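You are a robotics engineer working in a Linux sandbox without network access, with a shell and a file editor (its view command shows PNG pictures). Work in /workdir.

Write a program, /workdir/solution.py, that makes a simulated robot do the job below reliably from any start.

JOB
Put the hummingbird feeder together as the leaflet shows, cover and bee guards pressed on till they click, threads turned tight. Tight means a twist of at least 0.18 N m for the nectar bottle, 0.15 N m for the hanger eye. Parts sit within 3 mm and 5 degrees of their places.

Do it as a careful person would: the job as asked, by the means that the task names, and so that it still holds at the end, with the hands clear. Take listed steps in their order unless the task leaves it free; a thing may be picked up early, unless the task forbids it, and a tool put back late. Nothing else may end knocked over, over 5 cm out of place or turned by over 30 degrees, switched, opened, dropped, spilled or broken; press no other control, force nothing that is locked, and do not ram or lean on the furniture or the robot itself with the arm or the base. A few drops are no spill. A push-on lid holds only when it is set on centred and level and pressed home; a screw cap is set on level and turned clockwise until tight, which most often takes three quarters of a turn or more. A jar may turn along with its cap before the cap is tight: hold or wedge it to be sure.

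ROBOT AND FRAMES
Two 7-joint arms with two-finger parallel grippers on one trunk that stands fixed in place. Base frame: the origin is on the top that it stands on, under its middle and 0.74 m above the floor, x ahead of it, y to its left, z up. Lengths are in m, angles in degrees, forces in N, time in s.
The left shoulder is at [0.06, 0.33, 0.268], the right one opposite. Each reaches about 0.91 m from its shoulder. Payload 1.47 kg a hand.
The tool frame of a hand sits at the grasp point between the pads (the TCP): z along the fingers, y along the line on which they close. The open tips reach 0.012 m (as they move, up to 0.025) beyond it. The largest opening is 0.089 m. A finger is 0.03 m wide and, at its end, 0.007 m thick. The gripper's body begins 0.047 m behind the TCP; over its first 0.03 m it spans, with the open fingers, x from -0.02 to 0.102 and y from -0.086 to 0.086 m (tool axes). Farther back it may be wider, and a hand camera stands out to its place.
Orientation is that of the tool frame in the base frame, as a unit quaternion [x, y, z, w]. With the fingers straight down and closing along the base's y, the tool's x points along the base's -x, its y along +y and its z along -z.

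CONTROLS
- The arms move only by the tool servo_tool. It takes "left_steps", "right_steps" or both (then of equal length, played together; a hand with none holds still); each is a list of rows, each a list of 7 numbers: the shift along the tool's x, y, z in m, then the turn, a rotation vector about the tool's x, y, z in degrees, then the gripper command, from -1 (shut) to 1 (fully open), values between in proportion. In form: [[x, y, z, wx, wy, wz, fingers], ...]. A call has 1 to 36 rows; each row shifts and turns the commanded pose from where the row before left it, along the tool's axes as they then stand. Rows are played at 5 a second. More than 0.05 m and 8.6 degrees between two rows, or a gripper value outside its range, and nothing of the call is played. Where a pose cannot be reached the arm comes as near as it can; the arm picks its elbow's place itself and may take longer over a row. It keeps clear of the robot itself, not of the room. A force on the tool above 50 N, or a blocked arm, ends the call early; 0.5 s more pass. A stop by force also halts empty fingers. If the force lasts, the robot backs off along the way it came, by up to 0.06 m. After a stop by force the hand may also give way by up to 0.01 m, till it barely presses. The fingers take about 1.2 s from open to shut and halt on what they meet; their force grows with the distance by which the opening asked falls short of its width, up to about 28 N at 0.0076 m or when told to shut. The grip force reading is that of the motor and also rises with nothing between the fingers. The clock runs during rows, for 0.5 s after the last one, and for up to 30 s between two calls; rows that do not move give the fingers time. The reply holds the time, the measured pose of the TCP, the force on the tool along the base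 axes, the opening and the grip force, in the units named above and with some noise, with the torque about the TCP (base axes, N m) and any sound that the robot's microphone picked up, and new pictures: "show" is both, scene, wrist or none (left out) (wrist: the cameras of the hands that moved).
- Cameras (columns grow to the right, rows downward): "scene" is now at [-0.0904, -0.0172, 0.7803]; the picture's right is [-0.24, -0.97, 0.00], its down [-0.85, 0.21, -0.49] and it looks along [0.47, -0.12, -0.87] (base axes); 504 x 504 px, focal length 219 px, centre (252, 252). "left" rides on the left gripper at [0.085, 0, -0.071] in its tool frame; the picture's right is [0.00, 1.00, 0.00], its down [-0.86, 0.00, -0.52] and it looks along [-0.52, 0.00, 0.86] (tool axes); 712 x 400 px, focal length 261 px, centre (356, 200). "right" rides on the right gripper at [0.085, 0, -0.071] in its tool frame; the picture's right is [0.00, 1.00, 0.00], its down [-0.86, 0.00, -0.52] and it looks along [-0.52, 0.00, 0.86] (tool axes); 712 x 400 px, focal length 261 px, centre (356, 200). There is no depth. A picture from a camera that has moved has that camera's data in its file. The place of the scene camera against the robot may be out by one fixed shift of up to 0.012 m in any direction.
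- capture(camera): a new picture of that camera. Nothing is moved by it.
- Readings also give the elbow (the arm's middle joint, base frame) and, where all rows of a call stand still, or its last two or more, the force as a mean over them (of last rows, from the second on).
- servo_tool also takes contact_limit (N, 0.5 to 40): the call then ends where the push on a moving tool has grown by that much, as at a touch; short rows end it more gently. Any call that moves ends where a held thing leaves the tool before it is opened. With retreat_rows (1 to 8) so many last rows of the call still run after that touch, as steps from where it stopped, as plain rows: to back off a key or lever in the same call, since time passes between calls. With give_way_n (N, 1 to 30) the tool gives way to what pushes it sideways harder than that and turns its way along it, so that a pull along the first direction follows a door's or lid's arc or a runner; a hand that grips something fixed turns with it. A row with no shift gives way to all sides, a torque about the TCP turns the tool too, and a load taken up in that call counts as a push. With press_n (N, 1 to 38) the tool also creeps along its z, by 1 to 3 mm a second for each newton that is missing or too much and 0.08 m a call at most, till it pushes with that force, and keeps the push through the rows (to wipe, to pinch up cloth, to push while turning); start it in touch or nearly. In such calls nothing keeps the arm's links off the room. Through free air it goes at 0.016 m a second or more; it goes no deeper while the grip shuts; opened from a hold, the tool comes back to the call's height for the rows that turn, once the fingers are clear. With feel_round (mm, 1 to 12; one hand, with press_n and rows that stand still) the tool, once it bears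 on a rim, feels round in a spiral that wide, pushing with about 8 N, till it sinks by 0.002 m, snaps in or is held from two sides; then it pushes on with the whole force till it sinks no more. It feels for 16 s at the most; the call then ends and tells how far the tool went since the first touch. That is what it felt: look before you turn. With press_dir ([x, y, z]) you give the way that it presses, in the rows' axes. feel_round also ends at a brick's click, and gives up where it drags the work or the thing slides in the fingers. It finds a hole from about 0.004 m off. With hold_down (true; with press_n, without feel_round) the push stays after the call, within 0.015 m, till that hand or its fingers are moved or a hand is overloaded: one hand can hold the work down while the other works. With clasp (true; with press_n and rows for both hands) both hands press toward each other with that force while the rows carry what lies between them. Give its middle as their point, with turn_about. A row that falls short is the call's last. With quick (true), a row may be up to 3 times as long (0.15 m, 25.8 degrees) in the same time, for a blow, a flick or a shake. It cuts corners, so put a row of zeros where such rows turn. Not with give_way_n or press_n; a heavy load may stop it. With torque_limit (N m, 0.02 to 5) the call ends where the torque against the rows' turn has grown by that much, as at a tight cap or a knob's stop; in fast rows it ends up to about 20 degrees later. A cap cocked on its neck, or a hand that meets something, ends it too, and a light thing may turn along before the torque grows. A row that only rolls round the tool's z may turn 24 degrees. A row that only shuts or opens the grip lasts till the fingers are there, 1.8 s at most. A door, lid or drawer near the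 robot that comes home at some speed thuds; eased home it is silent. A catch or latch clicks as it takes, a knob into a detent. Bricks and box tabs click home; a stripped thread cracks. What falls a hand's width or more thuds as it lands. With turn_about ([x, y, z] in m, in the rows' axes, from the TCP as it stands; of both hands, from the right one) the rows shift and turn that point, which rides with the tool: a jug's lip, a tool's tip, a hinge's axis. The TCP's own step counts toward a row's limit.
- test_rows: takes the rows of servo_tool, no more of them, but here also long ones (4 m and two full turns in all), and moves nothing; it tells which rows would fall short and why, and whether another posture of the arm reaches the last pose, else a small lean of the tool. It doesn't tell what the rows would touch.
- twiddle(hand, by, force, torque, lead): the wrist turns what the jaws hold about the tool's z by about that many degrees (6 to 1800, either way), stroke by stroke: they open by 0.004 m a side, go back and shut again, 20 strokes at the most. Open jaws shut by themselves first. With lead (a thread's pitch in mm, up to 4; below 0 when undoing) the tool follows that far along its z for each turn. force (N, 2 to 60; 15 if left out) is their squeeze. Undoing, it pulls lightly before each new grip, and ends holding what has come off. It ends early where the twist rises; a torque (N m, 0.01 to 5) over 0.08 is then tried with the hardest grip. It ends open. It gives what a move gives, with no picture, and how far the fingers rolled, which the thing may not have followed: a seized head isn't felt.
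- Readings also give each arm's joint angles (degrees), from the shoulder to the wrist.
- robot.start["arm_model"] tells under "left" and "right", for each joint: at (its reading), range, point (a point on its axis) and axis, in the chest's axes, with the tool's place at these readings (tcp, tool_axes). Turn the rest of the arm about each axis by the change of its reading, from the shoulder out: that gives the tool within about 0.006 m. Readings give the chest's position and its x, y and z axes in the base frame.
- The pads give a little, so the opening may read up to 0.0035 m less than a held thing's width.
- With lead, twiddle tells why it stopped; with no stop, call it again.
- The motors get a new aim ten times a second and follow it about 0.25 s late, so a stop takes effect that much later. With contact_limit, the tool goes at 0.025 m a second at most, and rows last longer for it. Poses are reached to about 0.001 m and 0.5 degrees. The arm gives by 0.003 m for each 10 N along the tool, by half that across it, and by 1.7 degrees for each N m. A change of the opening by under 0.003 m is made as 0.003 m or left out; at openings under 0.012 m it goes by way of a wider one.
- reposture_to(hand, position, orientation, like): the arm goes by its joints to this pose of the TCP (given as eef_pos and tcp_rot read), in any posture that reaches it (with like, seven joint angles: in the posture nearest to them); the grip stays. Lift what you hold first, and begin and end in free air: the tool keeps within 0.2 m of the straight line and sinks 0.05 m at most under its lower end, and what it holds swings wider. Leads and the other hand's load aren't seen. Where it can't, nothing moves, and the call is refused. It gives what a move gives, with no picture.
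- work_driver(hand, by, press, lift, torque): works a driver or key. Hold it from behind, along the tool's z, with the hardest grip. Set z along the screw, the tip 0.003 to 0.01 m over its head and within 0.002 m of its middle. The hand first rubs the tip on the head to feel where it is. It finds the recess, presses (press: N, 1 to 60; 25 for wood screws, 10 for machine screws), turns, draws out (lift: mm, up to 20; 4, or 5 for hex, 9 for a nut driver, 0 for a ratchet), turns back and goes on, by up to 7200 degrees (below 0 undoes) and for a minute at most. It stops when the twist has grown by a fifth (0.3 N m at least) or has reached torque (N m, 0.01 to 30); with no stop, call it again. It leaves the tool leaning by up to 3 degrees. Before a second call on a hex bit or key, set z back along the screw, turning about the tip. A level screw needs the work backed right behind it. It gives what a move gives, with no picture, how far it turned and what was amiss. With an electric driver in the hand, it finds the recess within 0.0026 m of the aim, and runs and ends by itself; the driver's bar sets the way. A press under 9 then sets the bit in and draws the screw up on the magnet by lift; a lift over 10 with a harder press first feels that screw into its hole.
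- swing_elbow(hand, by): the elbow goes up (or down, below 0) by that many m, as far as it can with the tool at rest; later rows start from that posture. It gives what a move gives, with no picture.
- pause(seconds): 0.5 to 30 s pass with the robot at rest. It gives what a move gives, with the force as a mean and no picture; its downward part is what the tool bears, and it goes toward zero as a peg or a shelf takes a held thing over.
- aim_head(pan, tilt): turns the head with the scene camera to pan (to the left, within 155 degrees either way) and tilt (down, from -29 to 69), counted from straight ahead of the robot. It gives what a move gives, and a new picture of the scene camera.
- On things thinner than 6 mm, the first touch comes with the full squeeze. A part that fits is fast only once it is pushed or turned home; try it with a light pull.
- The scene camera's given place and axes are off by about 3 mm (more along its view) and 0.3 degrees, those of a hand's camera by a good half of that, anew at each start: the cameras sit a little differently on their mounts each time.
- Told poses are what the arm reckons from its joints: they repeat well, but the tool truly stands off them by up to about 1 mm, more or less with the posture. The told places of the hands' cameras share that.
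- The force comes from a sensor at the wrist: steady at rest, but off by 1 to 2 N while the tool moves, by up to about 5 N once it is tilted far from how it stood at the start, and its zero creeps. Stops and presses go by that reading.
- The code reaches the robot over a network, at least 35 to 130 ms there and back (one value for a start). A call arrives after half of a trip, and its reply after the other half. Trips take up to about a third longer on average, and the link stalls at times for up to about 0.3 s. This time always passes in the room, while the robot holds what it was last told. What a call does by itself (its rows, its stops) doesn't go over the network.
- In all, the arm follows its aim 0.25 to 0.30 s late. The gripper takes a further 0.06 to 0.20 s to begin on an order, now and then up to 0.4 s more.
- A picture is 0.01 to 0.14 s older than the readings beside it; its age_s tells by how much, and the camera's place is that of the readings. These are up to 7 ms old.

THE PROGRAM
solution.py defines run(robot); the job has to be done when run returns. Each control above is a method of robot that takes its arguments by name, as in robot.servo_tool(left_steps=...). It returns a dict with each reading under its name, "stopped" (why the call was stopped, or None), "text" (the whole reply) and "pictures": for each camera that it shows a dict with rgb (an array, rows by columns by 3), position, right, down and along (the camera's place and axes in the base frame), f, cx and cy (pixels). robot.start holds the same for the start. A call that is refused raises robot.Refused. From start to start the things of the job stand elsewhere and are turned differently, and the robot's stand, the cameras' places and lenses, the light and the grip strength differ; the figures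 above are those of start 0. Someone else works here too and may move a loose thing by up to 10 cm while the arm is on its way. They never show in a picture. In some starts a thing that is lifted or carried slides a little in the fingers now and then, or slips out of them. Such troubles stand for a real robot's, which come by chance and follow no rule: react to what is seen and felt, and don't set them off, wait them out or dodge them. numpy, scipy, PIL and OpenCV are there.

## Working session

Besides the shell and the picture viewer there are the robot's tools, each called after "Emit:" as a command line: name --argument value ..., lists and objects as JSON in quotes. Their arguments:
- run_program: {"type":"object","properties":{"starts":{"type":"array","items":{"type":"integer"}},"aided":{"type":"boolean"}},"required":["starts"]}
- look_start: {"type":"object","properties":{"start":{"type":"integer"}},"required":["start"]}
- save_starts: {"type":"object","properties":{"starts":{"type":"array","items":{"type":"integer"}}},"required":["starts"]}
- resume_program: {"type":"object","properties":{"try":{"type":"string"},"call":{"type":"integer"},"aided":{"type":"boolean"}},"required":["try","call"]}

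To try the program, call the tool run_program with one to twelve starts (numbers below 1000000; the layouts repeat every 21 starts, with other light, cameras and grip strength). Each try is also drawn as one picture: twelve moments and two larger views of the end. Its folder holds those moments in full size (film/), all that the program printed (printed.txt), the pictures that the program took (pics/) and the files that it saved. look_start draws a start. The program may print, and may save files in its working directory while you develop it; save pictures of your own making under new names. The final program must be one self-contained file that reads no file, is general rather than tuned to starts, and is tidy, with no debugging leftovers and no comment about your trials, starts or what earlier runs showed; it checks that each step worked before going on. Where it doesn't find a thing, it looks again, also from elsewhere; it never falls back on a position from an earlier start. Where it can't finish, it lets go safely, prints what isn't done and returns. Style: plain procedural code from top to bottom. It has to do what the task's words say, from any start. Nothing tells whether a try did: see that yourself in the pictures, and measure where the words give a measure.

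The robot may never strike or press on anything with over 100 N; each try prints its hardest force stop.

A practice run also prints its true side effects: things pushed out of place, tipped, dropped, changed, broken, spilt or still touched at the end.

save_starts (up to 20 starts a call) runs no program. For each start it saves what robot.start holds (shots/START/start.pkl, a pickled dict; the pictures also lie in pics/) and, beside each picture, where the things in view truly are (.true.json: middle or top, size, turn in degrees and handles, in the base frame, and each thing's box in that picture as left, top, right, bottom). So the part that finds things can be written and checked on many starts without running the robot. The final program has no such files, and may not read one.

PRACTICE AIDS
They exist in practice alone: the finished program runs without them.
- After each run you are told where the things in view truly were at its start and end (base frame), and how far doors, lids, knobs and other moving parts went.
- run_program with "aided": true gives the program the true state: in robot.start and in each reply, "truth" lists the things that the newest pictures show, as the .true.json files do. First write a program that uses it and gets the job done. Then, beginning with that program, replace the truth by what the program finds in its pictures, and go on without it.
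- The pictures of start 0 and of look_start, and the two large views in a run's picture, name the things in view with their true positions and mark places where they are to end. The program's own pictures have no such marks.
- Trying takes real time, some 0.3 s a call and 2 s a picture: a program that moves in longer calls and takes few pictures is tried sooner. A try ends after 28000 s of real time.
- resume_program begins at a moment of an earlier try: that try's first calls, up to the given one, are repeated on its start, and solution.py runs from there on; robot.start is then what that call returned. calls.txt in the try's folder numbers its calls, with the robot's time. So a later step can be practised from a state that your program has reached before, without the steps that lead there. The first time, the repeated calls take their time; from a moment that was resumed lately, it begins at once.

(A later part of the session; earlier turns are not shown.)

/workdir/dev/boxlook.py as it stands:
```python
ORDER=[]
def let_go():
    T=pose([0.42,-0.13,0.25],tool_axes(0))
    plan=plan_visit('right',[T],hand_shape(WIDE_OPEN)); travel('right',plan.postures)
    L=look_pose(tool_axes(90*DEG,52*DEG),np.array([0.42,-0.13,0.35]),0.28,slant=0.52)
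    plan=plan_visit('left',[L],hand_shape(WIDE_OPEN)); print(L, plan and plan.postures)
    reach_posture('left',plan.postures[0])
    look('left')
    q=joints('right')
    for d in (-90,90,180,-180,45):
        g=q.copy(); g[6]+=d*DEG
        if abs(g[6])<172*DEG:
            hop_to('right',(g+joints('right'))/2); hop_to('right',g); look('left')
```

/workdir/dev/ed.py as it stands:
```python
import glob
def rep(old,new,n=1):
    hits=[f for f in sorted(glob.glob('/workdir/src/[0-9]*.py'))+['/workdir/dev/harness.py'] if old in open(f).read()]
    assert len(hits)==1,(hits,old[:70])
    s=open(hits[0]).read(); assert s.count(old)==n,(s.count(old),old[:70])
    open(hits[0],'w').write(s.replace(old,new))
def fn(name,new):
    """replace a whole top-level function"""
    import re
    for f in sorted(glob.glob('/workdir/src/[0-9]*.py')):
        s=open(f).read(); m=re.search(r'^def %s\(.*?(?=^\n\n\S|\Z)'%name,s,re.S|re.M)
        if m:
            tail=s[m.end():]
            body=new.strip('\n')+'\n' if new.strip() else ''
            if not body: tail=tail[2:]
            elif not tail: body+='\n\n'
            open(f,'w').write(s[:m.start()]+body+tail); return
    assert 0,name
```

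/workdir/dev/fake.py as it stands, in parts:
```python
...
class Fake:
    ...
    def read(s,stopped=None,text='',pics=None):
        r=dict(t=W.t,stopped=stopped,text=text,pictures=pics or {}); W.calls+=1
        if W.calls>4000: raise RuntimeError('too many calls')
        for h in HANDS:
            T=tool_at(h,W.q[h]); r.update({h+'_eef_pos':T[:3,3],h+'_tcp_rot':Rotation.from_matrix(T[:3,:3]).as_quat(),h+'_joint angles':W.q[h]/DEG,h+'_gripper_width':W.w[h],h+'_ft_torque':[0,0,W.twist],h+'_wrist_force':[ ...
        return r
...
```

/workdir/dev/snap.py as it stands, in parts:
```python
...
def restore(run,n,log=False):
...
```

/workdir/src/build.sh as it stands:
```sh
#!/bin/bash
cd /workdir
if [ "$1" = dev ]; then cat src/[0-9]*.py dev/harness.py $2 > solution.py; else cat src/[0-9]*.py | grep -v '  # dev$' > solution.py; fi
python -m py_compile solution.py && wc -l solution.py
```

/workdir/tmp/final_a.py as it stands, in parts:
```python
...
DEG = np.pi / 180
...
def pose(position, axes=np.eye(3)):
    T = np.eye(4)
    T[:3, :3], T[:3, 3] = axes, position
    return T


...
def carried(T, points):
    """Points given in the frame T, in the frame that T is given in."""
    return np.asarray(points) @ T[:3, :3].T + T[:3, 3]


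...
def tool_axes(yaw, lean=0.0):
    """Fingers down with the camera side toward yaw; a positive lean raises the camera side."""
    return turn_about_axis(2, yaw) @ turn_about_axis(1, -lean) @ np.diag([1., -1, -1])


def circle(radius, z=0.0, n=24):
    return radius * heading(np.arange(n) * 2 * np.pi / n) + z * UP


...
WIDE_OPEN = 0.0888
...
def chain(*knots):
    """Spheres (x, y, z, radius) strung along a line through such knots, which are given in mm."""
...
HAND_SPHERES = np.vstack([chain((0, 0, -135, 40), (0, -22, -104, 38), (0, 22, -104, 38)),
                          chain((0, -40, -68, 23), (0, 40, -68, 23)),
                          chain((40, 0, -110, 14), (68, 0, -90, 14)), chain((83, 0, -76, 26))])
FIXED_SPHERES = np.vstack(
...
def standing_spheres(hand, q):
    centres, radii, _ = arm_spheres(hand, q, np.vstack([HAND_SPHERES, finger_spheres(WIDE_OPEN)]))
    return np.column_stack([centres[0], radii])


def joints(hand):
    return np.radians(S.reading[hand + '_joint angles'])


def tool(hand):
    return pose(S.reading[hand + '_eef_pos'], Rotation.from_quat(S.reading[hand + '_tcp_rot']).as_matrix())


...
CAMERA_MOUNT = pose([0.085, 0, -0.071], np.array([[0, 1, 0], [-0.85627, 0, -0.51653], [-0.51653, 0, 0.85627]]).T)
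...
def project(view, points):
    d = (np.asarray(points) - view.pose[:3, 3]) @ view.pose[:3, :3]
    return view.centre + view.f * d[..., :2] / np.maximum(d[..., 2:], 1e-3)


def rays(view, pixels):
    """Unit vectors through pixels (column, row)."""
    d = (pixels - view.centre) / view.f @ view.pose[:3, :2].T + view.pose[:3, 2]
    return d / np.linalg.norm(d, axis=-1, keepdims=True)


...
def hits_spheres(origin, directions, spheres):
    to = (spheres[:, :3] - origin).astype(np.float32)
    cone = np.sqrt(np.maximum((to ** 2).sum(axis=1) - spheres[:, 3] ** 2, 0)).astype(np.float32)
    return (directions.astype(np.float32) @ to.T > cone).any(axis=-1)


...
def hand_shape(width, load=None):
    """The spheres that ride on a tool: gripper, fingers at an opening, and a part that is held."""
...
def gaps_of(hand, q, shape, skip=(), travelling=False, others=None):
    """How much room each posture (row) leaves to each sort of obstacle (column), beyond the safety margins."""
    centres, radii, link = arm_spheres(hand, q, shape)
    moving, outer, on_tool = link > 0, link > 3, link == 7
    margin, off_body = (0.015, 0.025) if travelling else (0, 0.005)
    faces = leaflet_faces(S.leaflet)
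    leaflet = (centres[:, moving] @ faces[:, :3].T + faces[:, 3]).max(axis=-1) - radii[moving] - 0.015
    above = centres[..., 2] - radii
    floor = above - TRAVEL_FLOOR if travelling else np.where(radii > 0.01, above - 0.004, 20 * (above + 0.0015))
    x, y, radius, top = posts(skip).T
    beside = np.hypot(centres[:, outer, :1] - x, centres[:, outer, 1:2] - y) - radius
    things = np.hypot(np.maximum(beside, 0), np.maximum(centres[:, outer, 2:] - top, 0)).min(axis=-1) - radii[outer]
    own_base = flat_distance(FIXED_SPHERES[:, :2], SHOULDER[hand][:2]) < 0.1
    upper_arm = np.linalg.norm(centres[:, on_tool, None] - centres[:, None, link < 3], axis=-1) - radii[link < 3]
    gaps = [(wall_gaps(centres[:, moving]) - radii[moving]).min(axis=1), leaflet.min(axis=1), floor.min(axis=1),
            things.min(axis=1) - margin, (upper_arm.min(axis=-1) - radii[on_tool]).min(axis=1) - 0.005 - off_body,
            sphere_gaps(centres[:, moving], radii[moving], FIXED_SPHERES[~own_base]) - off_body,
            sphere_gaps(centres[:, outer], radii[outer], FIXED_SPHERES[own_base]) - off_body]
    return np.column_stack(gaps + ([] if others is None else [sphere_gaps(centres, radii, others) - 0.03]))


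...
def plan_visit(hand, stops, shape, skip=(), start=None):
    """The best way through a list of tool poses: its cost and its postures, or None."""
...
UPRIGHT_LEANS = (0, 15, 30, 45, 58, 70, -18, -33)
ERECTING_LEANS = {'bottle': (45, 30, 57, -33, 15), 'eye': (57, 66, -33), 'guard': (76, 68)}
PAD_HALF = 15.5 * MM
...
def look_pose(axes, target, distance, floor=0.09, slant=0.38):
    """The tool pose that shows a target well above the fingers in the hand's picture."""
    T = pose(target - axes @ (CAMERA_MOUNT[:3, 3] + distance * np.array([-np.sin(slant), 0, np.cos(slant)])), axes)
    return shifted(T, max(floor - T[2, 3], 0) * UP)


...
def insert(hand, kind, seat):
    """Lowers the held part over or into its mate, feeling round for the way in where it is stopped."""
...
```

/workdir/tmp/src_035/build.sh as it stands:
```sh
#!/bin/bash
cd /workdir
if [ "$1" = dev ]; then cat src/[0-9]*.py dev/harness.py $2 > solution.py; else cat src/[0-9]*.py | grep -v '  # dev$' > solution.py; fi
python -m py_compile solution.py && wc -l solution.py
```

Emit:
run_program --starts '[0]' --aided true

```text
start 0: the program ran to its end; ended at 53 s after 35 calls; force stops 0; side effects: none; picture: runs/041_start0/film.png
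truly, at the start (base frame, m): feeder basin middle [0.509, -0.17, 0.017], turned 33.0 degrees; perch ring middle [0.288, -0.11, 0.006], turned -87.0 degrees; feeder flower middle [0.156, -0.229, 0.004], turned 169.0 degrees; feeder flower middle [0.36, -0.286, 0.004], turned 151.0 degrees; feeder flower middle [0.265, -0.281, 0.004], turned 80.0 degrees; feeder flower middle [0.552, -0.028, 0.004], turned 5.0 degrees; ant moat middle [0.039, -0.171, 0.007], turned -146.0 degrees; feeder cover middle [0.768, -0.245, 0.018], turned 148.0 degrees; bee guard middle [0.422, -0.308, 0.007], turned 10.0 degrees; bee guard middle [0.505, -0.011, 0.007], turned 177.0 degrees; bee guard middle [0.927, -0.304, 0.007], turned -139.0 degrees; bee guard middle [0.647, -0.177, 0.007], turned 167.0 degrees; bee guard middle [0.522, -0.333, 0.007], turned -23.0 degrees; nectar bottle middle [0.655, 0.048, 0.026], turned -119.0 degrees; hanger eye middle [0.781, -0.028, 0.011], turned -66.0 degrees; leaflet middle [0.28, 0.132, 0.133], turned 5.0 degrees
truly, at the end (base frame, m): feeder basin middle [0.509, -0.17, 0.017], turned 33.0 degrees; perch ring middle [0.288, -0.11, 0.006], turned -87.0 degrees; feeder flower middle [0.156, -0.229, 0.004], turned 169.0 degrees; feeder flower middle [0.265, -0.377, 0.004], turned 72.0 degrees; feeder flower middle [0.36, -0.286, 0.004], turned 151.0 degrees; feeder flower middle [0.265, -0.281, 0.004], turned 80.0 degrees; feeder flower middle [0.552, -0.028, 0.004], turned 5.0 degrees; ant moat middle [0.039, -0.171, 0.007], turned -146.0 degrees; feeder cover middle [0.768, -0.245, 0.018], turned 148.0 degrees; bee guard middle [0.422, -0.308, 0.007], turned 10.0 degrees; bee guard middle [0.505, -0.011, 0.007], turned 177.0 degrees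; bee guard middle [0.647, -0.177, 0.007], turned 167.0 degrees; bee guard middle [0.522, -0.333, 0.007], turned -23.0 degrees; nectar bottle middle [0.655, 0.048, 0.026], turned -119.0 degrees; hanger eye middle [0.781, -0.028, 0.011], turned -66.0 degrees; leaflet middle [0.28, 0.132, 0.133], turned 5.0 degrees
[[ 3.76983928e-17  1.00000000e+00  4.82517424e-17  4.20000000e-01]
 [ 6.15661475e-01 -6.12323400e-17  7.88010754e-01 -2.32205910e-01]
 [ 7.88010754e-01  0.00000000e+00 -6.15661475e-01  4.98539445e-01]
 [ 0.00000000e+00  0.00000000e+00  0.00000000e+00  1.00000000e+00]] None
Traceback (most recent call last):
  File "solution.py", line 2357, in run
    try: _run(_Robot(robot))
         ~~~~^^^^^^^^^^^^^^^
  File "solution.py", line 2279, in run
    let_go()
    ~~~~~~^^
  File "solution.py", line 2368, in let_go
    reach_posture('left',plan.postures[0])
                         ^^^^^^^^^^^^^
AttributeError: 'NoneType' object has no attribute 'postures'

t 53.1 calls 35 pics 13 cpu 9
```

```bash
cd /workdir; cat > tmp/a.py <<'E'
exec(open('/workdir/dev/snap.py').read())
restore('041_start0',13)
T=pose([0.42,-0.13,0.25],tool_axes(0))
plan=plan_visit('right',[T],hand_shape(WIDE_OPEN)); q=plan.postures[0]; print(q/DEG)
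oth=standing_spheres('right',q)
for yaw in range(0,360,30):
  for lean in (-60,-45):
    L=look_pose(tool_axes(yaw*DEG,lean*DEG),np.array([0.42,-0.13,0.35]),0.25,slant=0.45)
    p=plan_visit('left',[L],hand_shape(WIDE_OPEN))
    if p: print(yaw,lean,L[:3,3],(L@CAMERA_MOUNT)[:3,3],p.cost,gaps_of('left',p.postures[0],hand_shape(WIDE_OPEN),travelling=True,others=oth))
E
cd dev; python ../tmp/a.py
```

```text
[ 25.885 -11.819   2.947 125.841   0.661  65.964  28.5  ]
60 -60 [ 0.493 -0.004  0.406] [0.545 0.086 0.368] 0.7656972087080468 [[ 0.038  0.016  0.081 12.126  0.256  0.171  0.333  0.06 ]]
60 -45 [ 0.483 -0.021  0.442] [0.538 0.074 0.432] 0.6531627509080989 [[ 0.039  0.016  0.081 12.186  0.253  0.171  0.352  0.045]]
90 -45 [ 0.42  -0.004  0.442] [0.42  0.106 0.432] 0.8615559272718931 [[ 0.009  0.022  0.081 12.264  0.335  0.172  0.262  0.045]]
120 -45 [ 0.357 -0.021  0.442] [0.302 0.074 0.432] 0.9336523223423613 [[ 0.022  0.013  0.081 12.394  0.245  0.173  0.206  0.031]]
150 -45 [ 0.311 -0.067  0.442] [ 0.216 -0.012  0.432] 1.3444830736235795 [[ 0.005  0.015  0.081 12.479  0.256  0.127  0.216 -0.001]]
180 -60 [ 0.275 -0.13   0.406] [ 0.171 -0.13   0.368] 1.1123394169524363 [[ 0.009  0.109  0.081 12.572  0.304  0.076  0.27   0.016]]
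180 -45 [ 0.294 -0.13   0.442] [ 0.184 -0.13   0.432] 0.33478425413640317 [[ 0.027  0.076  0.081 12.559  0.301  0.131  0.303 -0.037]]
210 -60 [ 0.294 -0.203  0.406] [ 0.204 -0.255  0.368] 0.7433793531453278 [[ 0.054  0.027  0.081 12.629  0.21   0.041  0.381 -0.059]]
```

```bash
cd /workdir; sed -i 's/tool_axes(90\*DEG,52\*DEG),np.array(\[0.42,-0.13,0.35\]),0.28,slant=0.52/tool_axes(60*DEG,-60*DEG),np.array([0.42,-0.13,0.35]),0.25,slant=0.45/; s/for d in (-90,90,180,-180,45)/for d in (-30,-75,-120,-165,15,60,105,140)/' dev/boxlook.py; src/build.sh dev dev/boxlook.py
```

```text
2374 solution.py
```

Emit:
run_program --starts '[0]' --aided true

```text
start 0: the program ran to its end; ended at 90 s after 72 calls; force stops 0; side effects: none; picture: runs/042_start0/film.png
truly, at the start (base frame, m): feeder basin middle [0.509, -0.17, 0.017], turned 33.0 degrees; perch ring middle [0.288, -0.11, 0.006], turned -87.0 degrees; feeder flower middle [0.156, -0.229, 0.004], turned 169.0 degrees; feeder flower middle [0.36, -0.286, 0.004], turned 151.0 degrees; feeder flower middle [0.265, -0.281, 0.004], turned 80.0 degrees; feeder flower middle [0.552, -0.028, 0.004], turned 5.0 degrees; ant moat middle [0.039, -0.171, 0.007], turned -146.0 degrees; feeder cover middle [0.768, -0.245, 0.018], turned 148.0 degrees; bee guard middle [0.422, -0.308, 0.007], turned 10.0 degrees; bee guard middle [0.505, -0.011, 0.007], turned 177.0 degrees; bee guard middle [0.927, -0.304, 0.007], turned -139.0 degrees; bee guard middle [0.647, -0.177, 0.007], turned 167.0 degrees; bee guard middle [0.522, -0.333, 0.007], turned -23.0 degrees; nectar bottle middle [0.655, 0.048, 0.026], turned -119.0 degrees; hanger eye middle [0.781, -0.028, 0.011], turned -66.0 degrees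; leaflet middle [0.28, 0.132, 0.133], turned 5.0 degrees
truly, at the end (base frame, m): feeder basin middle [0.509, -0.17, 0.017], turned 33.0 degrees; perch ring middle [0.288, -0.11, 0.006], turned -87.0 degrees; feeder flower middle [0.156, -0.229, 0.004], turned 169.0 degrees; feeder flower middle [0.265, -0.377, 0.004], turned 72.0 degrees; feeder flower middle [0.36, -0.286, 0.004], turned 151.0 degrees; feeder flower middle [0.265, -0.281, 0.004], turned 80.0 degrees; feeder flower middle [0.552, -0.028, 0.004], turned 5.0 degrees; ant moat middle [0.039, -0.171, 0.007], turned -146.0 degrees; feeder cover middle [0.768, -0.245, 0.018], turned 148.0 degrees; bee guard middle [0.422, -0.308, 0.007], turned 10.0 degrees; bee guard middle [0.505, -0.011, 0.007], turned 177.0 degrees; bee guard middle [0.927, -0.304, 0.007], turned -139.0 degrees; bee guard middle [0.647, -0.177, 0.007], turned 167.0 degrees; bee guard middle [0.522, -0.333, 0.007], turned -23.0 degrees; nectar bottle middle [0.655, 0.048, 0.026], turned -119.0 degrees; hanger eye middle [0.781, -0.028, 0.011], turned -66.0 degrees
[[ 0.25        0.8660254  -0.4330127   0.4926677 ]
 [ 0.4330127  -0.5        -0.75       -0.00413585]
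 [-0.8660254   0.         -0.5         0.40649525]
 [ 0.          0.          0.          1.        ]] [[0.22986432 0.29636138 0.02978017 1.4523996  0.99524325 1.70491313
  1.282817  ]]
The feeder is assembled.
t 89.8 calls 72 pics 22 cpu 10
```

```bash
cd /workdir; cat > tmp/ov.py <<'E'
exec(open('/workdir/dev/snap.py').read())
from PIL import Image
import itertools
W=Image.new('RGB',(1500,1000)); h='right'
BOX=np.array(list(itertools.product((-0.030,-0.056),(-0.019,0.019),(-0.077,-0.12))))
for k,n in enumerate((15,16,17,18,20,21)):
    v=restore('042_start0',n); T=tool(h); c=project(v,carried(T,[0,0,-0.1])); half=0.125*v.f/((carried(T,[0,0,-0.1])-v.pose[:3,3])@v.pose[:3,2]); sc=250/half
    M=np.array([[sc,0,250-c[0]*sc],[0,sc,250-c[1]*sc]]); im=cv2.warpAffine(v.raw,M,(500,500),flags=cv2.INTER_CUBIC)
    im=(255*(im/255.)**0.7).astype(np.uint8)
    px=np.stack(np.meshgrid(np.arange(500),np.arange(500)),-1); px=(px-250)/sc+c
    m=hits_spheres(v.pose[:3,3],rays(v,px),standing_spheres(h,joints(h))).astype(np.uint8)
    cs,_=cv2.findContours(m,cv2.RETR_LIST,cv2.CHAIN_APPROX_NONE); im=np.ascontiguousarray(im); cv2.drawContours(im,cs,-1,(255,0,0),1)
    for p in (project(v,carried(T,BOX))-c)*sc+250: cv2.circle(im,tuple(p.astype(int)),2,(0,255,255),-1)
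    print(n,carried(np.linalg.inv(T),v.pose[:3,3]))
    W.paste(Image.fromarray(im[::-1,::-1] if v.pose[2,1]>0 else im),(500*(k%3),500*(k//3)))
W.save('/workdir/tmp/m.png')
E
cd dev; python ../tmp/ov.py
```

```text
15 [ 0.214 -0.124 -0.12 ]
16 [ 0.239  0.065 -0.118]
17 [ 0.123  0.215 -0.119]
18 [-0.064  0.239 -0.12 ]
20 [-0.123 -0.215 -0.119]
21 [-0.239 -0.065 -0.118]
```

View /workdir/tmp/m.png

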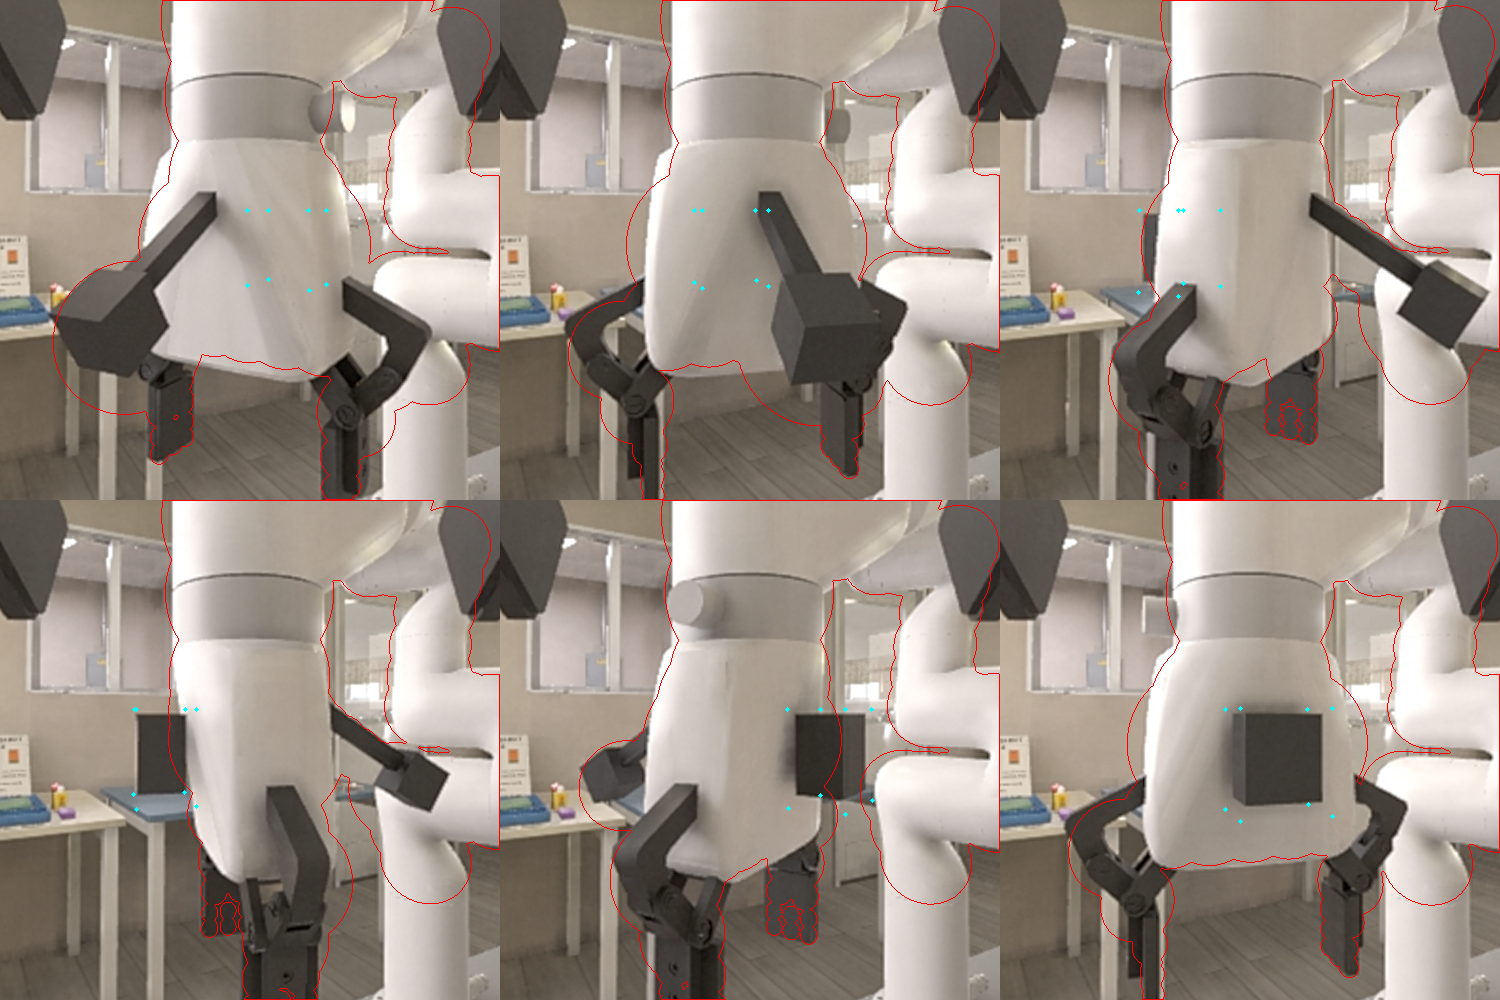

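```bash
cd /workdir; python - <<'E'
import sys; sys.path.insert(0,'dev')
from ed import *
rep("""                          chain((0, -40, -68, 23), (0, 40, -68, 23)),
""","""                          chain((0, -40, -68, 23), (0, 40, -68, 23)), chain((0, -32, -163, 26), (0, 32, -163, 26)),
                          chain((-45, -6, -93, 13), (-45, 6, -93, 13), (-45, 6, -108, 13), (-45, -6, -108, 13)),
""")
rep("""    moving, outer, on_tool = link > 0, link > 3, link == 7
    margin, off_body = (0.015, 0.025) if travelling else (0, 0.005)
""","""    moving, lower, outer, on_tool = link > 0, link > 2, link > 3, link == 7
    off_body = 0.025 if travelling else 0.005
""")
rep("""    beside = np.hypot(centres[:, outer, :1] - x, centres[:, outer, 1:2] - y) - radius
    things = np.hypot(np.maximum(beside, 0), np.maximum(centres[:, outer, 2:] - top, 0)).min(axis=-1) - radii[outer]
""","""    beside = np.maximum(np.hypot(centres[:, lower, :1] - x, centres[:, lower, 1:2] - y) - radius, 0)
    things = np.hypot(beside, np.maximum(centres[:, lower, 2:] - top, 0)) - travelling * (0.015 + 0.15 * top)
""")
rep("""            things.min(axis=1) - margin, (upper_arm.min(axis=-1) - radii[on_tool]).min(axis=1) - 0.005 - off_body,
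""","""            (things.min(axis=-1) - radii[lower]).min(axis=1),
            (upper_arm.min(axis=-1) - radii[on_tool]).min(axis=1) - 0.005 - off_body,
""")
rep("'guard': (76, 68)}","'guard': (68,)}")
E
src/build.sh dev; cd dev; python ../tmp/ov.py >/dev/null; (timeout 575 python fake.py 0:11 > ../tmp/f1.txt 2>&1 &) ; timeout 570 python fake.py 11:21 2>&1 | tail -12; sleep 3; cat ../tmp/f1.txt
```

```text
2363 solution.py
11 ok n=15 t=660 cpu=32 high=0.29 shifts=2 search=0  
12 ok n=15 t=824 cpu=66 high=0.32 shifts=5 search=0  
13 ok n=15 t=688 cpu=56 high=0.31 shifts=5 search=0  {'the flower needs another grip': 1, 'the bottle lies otherwise than it seemed': 1}
14 ok n=15 t=645 cpu=30 high=0.30 shifts=2 search=0  
15 ok n=15 t=718 cpu=51 high=0.27 shifts=3 search=0  
16 ok n=15 t=803 cpu=72 high=0.32 shifts=5 search=0  
17 ok n=15 t=702 cpu=41 high=0.27 shifts=3 search=0  
18 ok n=15 t=664 cpu=25 high=0.27 shifts=2 search=0  
19 ok n=15 t=846 cpu=50 high=0.50 shifts=5 search=0  {'the ring cannot be mounted with this grip': 1, 'the flower cannot be mounted with this grip': 1}
20 ok n=15 t=778 cpu=67 high=1.00 shifts=3 search=0  {'no free way for the left arm': 2}
0 ok n=15 t=780 cpu=51 high=0.28 shifts=6 search=0  {'the eye needs another grip': 1}
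1 ok n=15 t=678 cpu=39 high=0.27 shifts=3 search=0  
2 ok n=15 t=748 cpu=44 high=0.28 shifts=5 search=0  
3 ok n=15 t=809 cpu=57 high=0.29 shifts=7 search=0  
4 ok n=15 t=756 cpu=97 high=0.46 shifts=4 search=0  {'no free way for the right arm': 1}
5 ok n=15 t=700 cpu=38 high=0.28 shifts=5 search=0  
6 ok n=15 t=763 cpu=54 high=0.32 shifts=5 search=0  
7 ok n=15 t=716 cpu=52 high=0.27 shifts=4 search=0  {'the guard needs another grip': 1}
8 ok n=15 t=756 cpu=30 high=0.29 shifts=5 search=0  
9 ok n=15 t=713 cpu=25 high=0.27 shifts=4 search=0  
```

View /workdir/tmp/m.png

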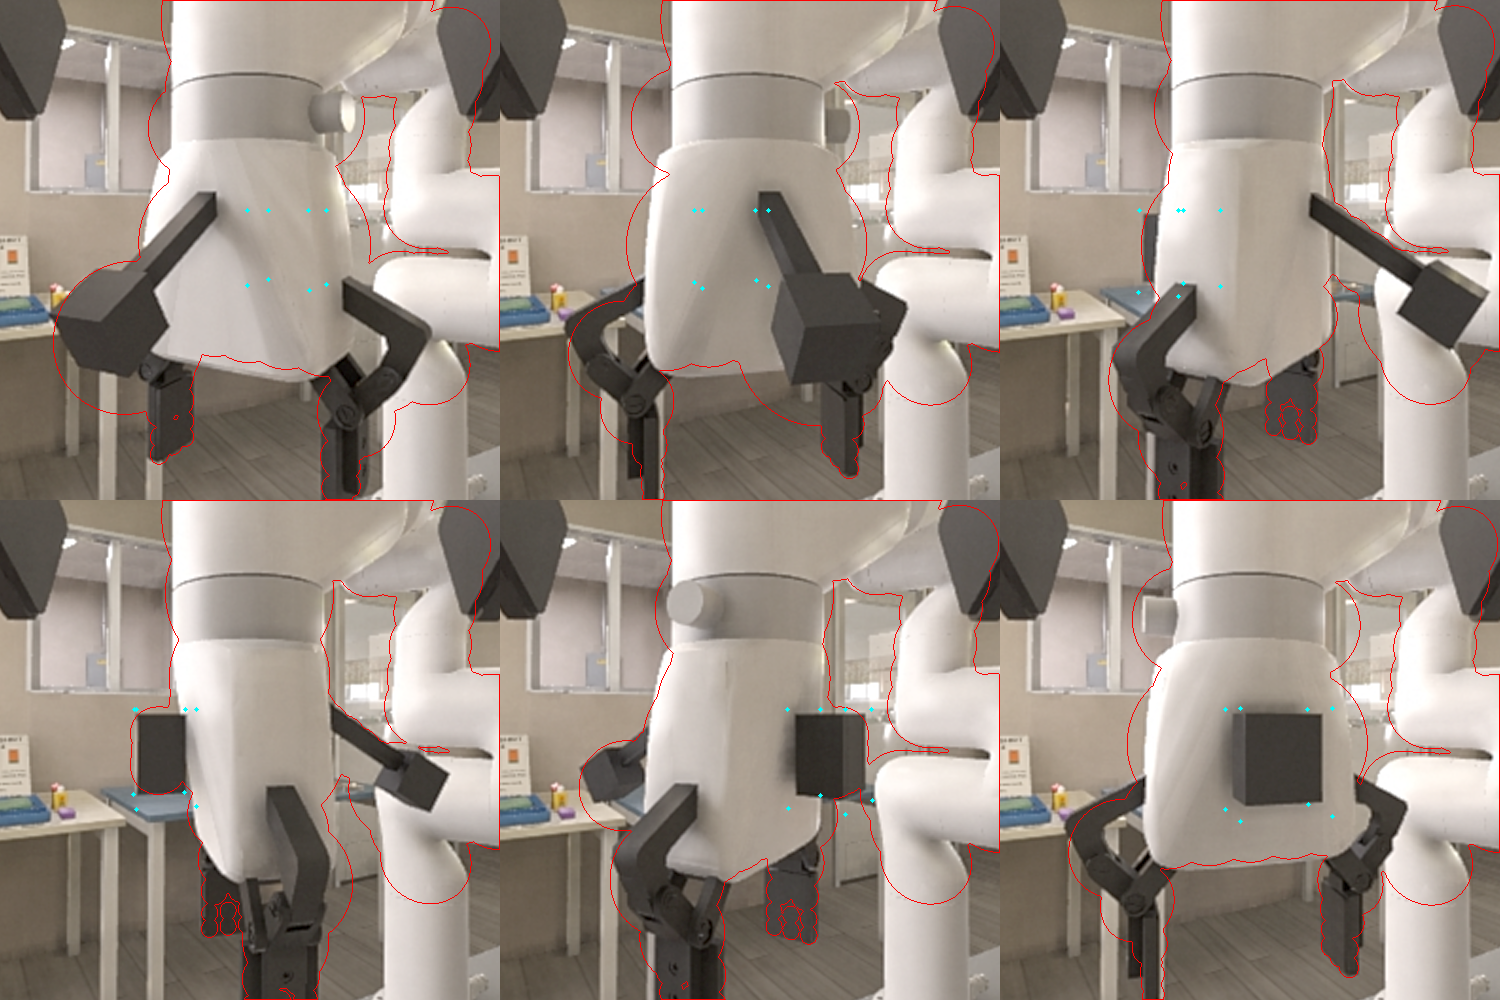

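```bash
cd /workdir; grep -n -B6 -A3 'SETBACK' tmp/fake/20.txt | cut -c1-170 | head -50; grep -n -B4 -A2 'SETBACK' tmp/fake/4.txt | cut -c1-170; sed -n 1,200p dev/fake.py | grep -n -i 'pkl\|high' ; ls tmp/fake | grep -E '^(20|4)_'
```

```text
59-  361 > follow right 1 [ 26 -33   0 163   0  50 -33]
60-  380 > mount guard =====
61-  380 > pick_up guard [-0.05  0.14] left lean 0 cost 1.34 [-150  -53  -68  159  122  -63 -154]
62-  381 > follow right 1 [  0 -53   0 135   0  97 -27]
63-  383 > follow left 4 [-150  -53  -68  159  122  -63 -154]
64-  416 > put_on guard left
65:  416 SETBACK no free way for the left arm
66-  416 > recover
67-  416 > set_down ['left'] True
68-  416 > follow right 1 [140 -53   0 135   0  97 -27]
69:  422 SETBACK no free way for the left arm
70-  422 > recover
71-  422 > set_down ['left'] True
72-  422 > follow left 3 [ 78  11   0 121   0  47  61]
81-  478 > follow left 1 [168 -43   0 111   0 112   3]
82-  480 > follow right 4 [ -5 -53 117 102   0  52  96]
83-  498 > set_down ['left', 'right'] False
84-  498 > follow left 1 [168 -30   0 104   0 106   3]
85:  499 SETBACK no free way for the right arm
86-  499 > recover
87-  500 > set_down ['right'] False
28:    W.w=dict.fromkeys(HANDS,WIDE_OPEN); W.held=None; W.t=0; W.calls=0; W.pics=0; W.log=[]; W.twist=0; W.hits={}; W.high=0; W.sunk=0
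86:        if W.held and W.held.hand==hand: W.high=max(W.high,link_frames(hand,line)[0][:,7,2].max())
152:                log('SETBACK',e); e.told=1; W.setbacks.append(str(e)); pickle.dump({a:b for a,b in vars(S).items() if a not in('robot','log','check')},open('/workdir/tmp/fake/%d_%d.pkl'%(W.seed,len(W.setbacks)),'wb'))
165:    return '%d %s n=%d t=%.0f cpu=%.0f high=%.2f shifts=%d search=%d %s %s'%(seed,'ok' if len(W.on)==15 else 'FAIL',len(W.on),W.t,time.process_time()-t0,W.high,sum('> shift' in l for l in W.log),sum('> search' in l for l in W.log),W.hits or '',sb or '')
20_1.pkl
20_2.pkl
4_1.pkl
```

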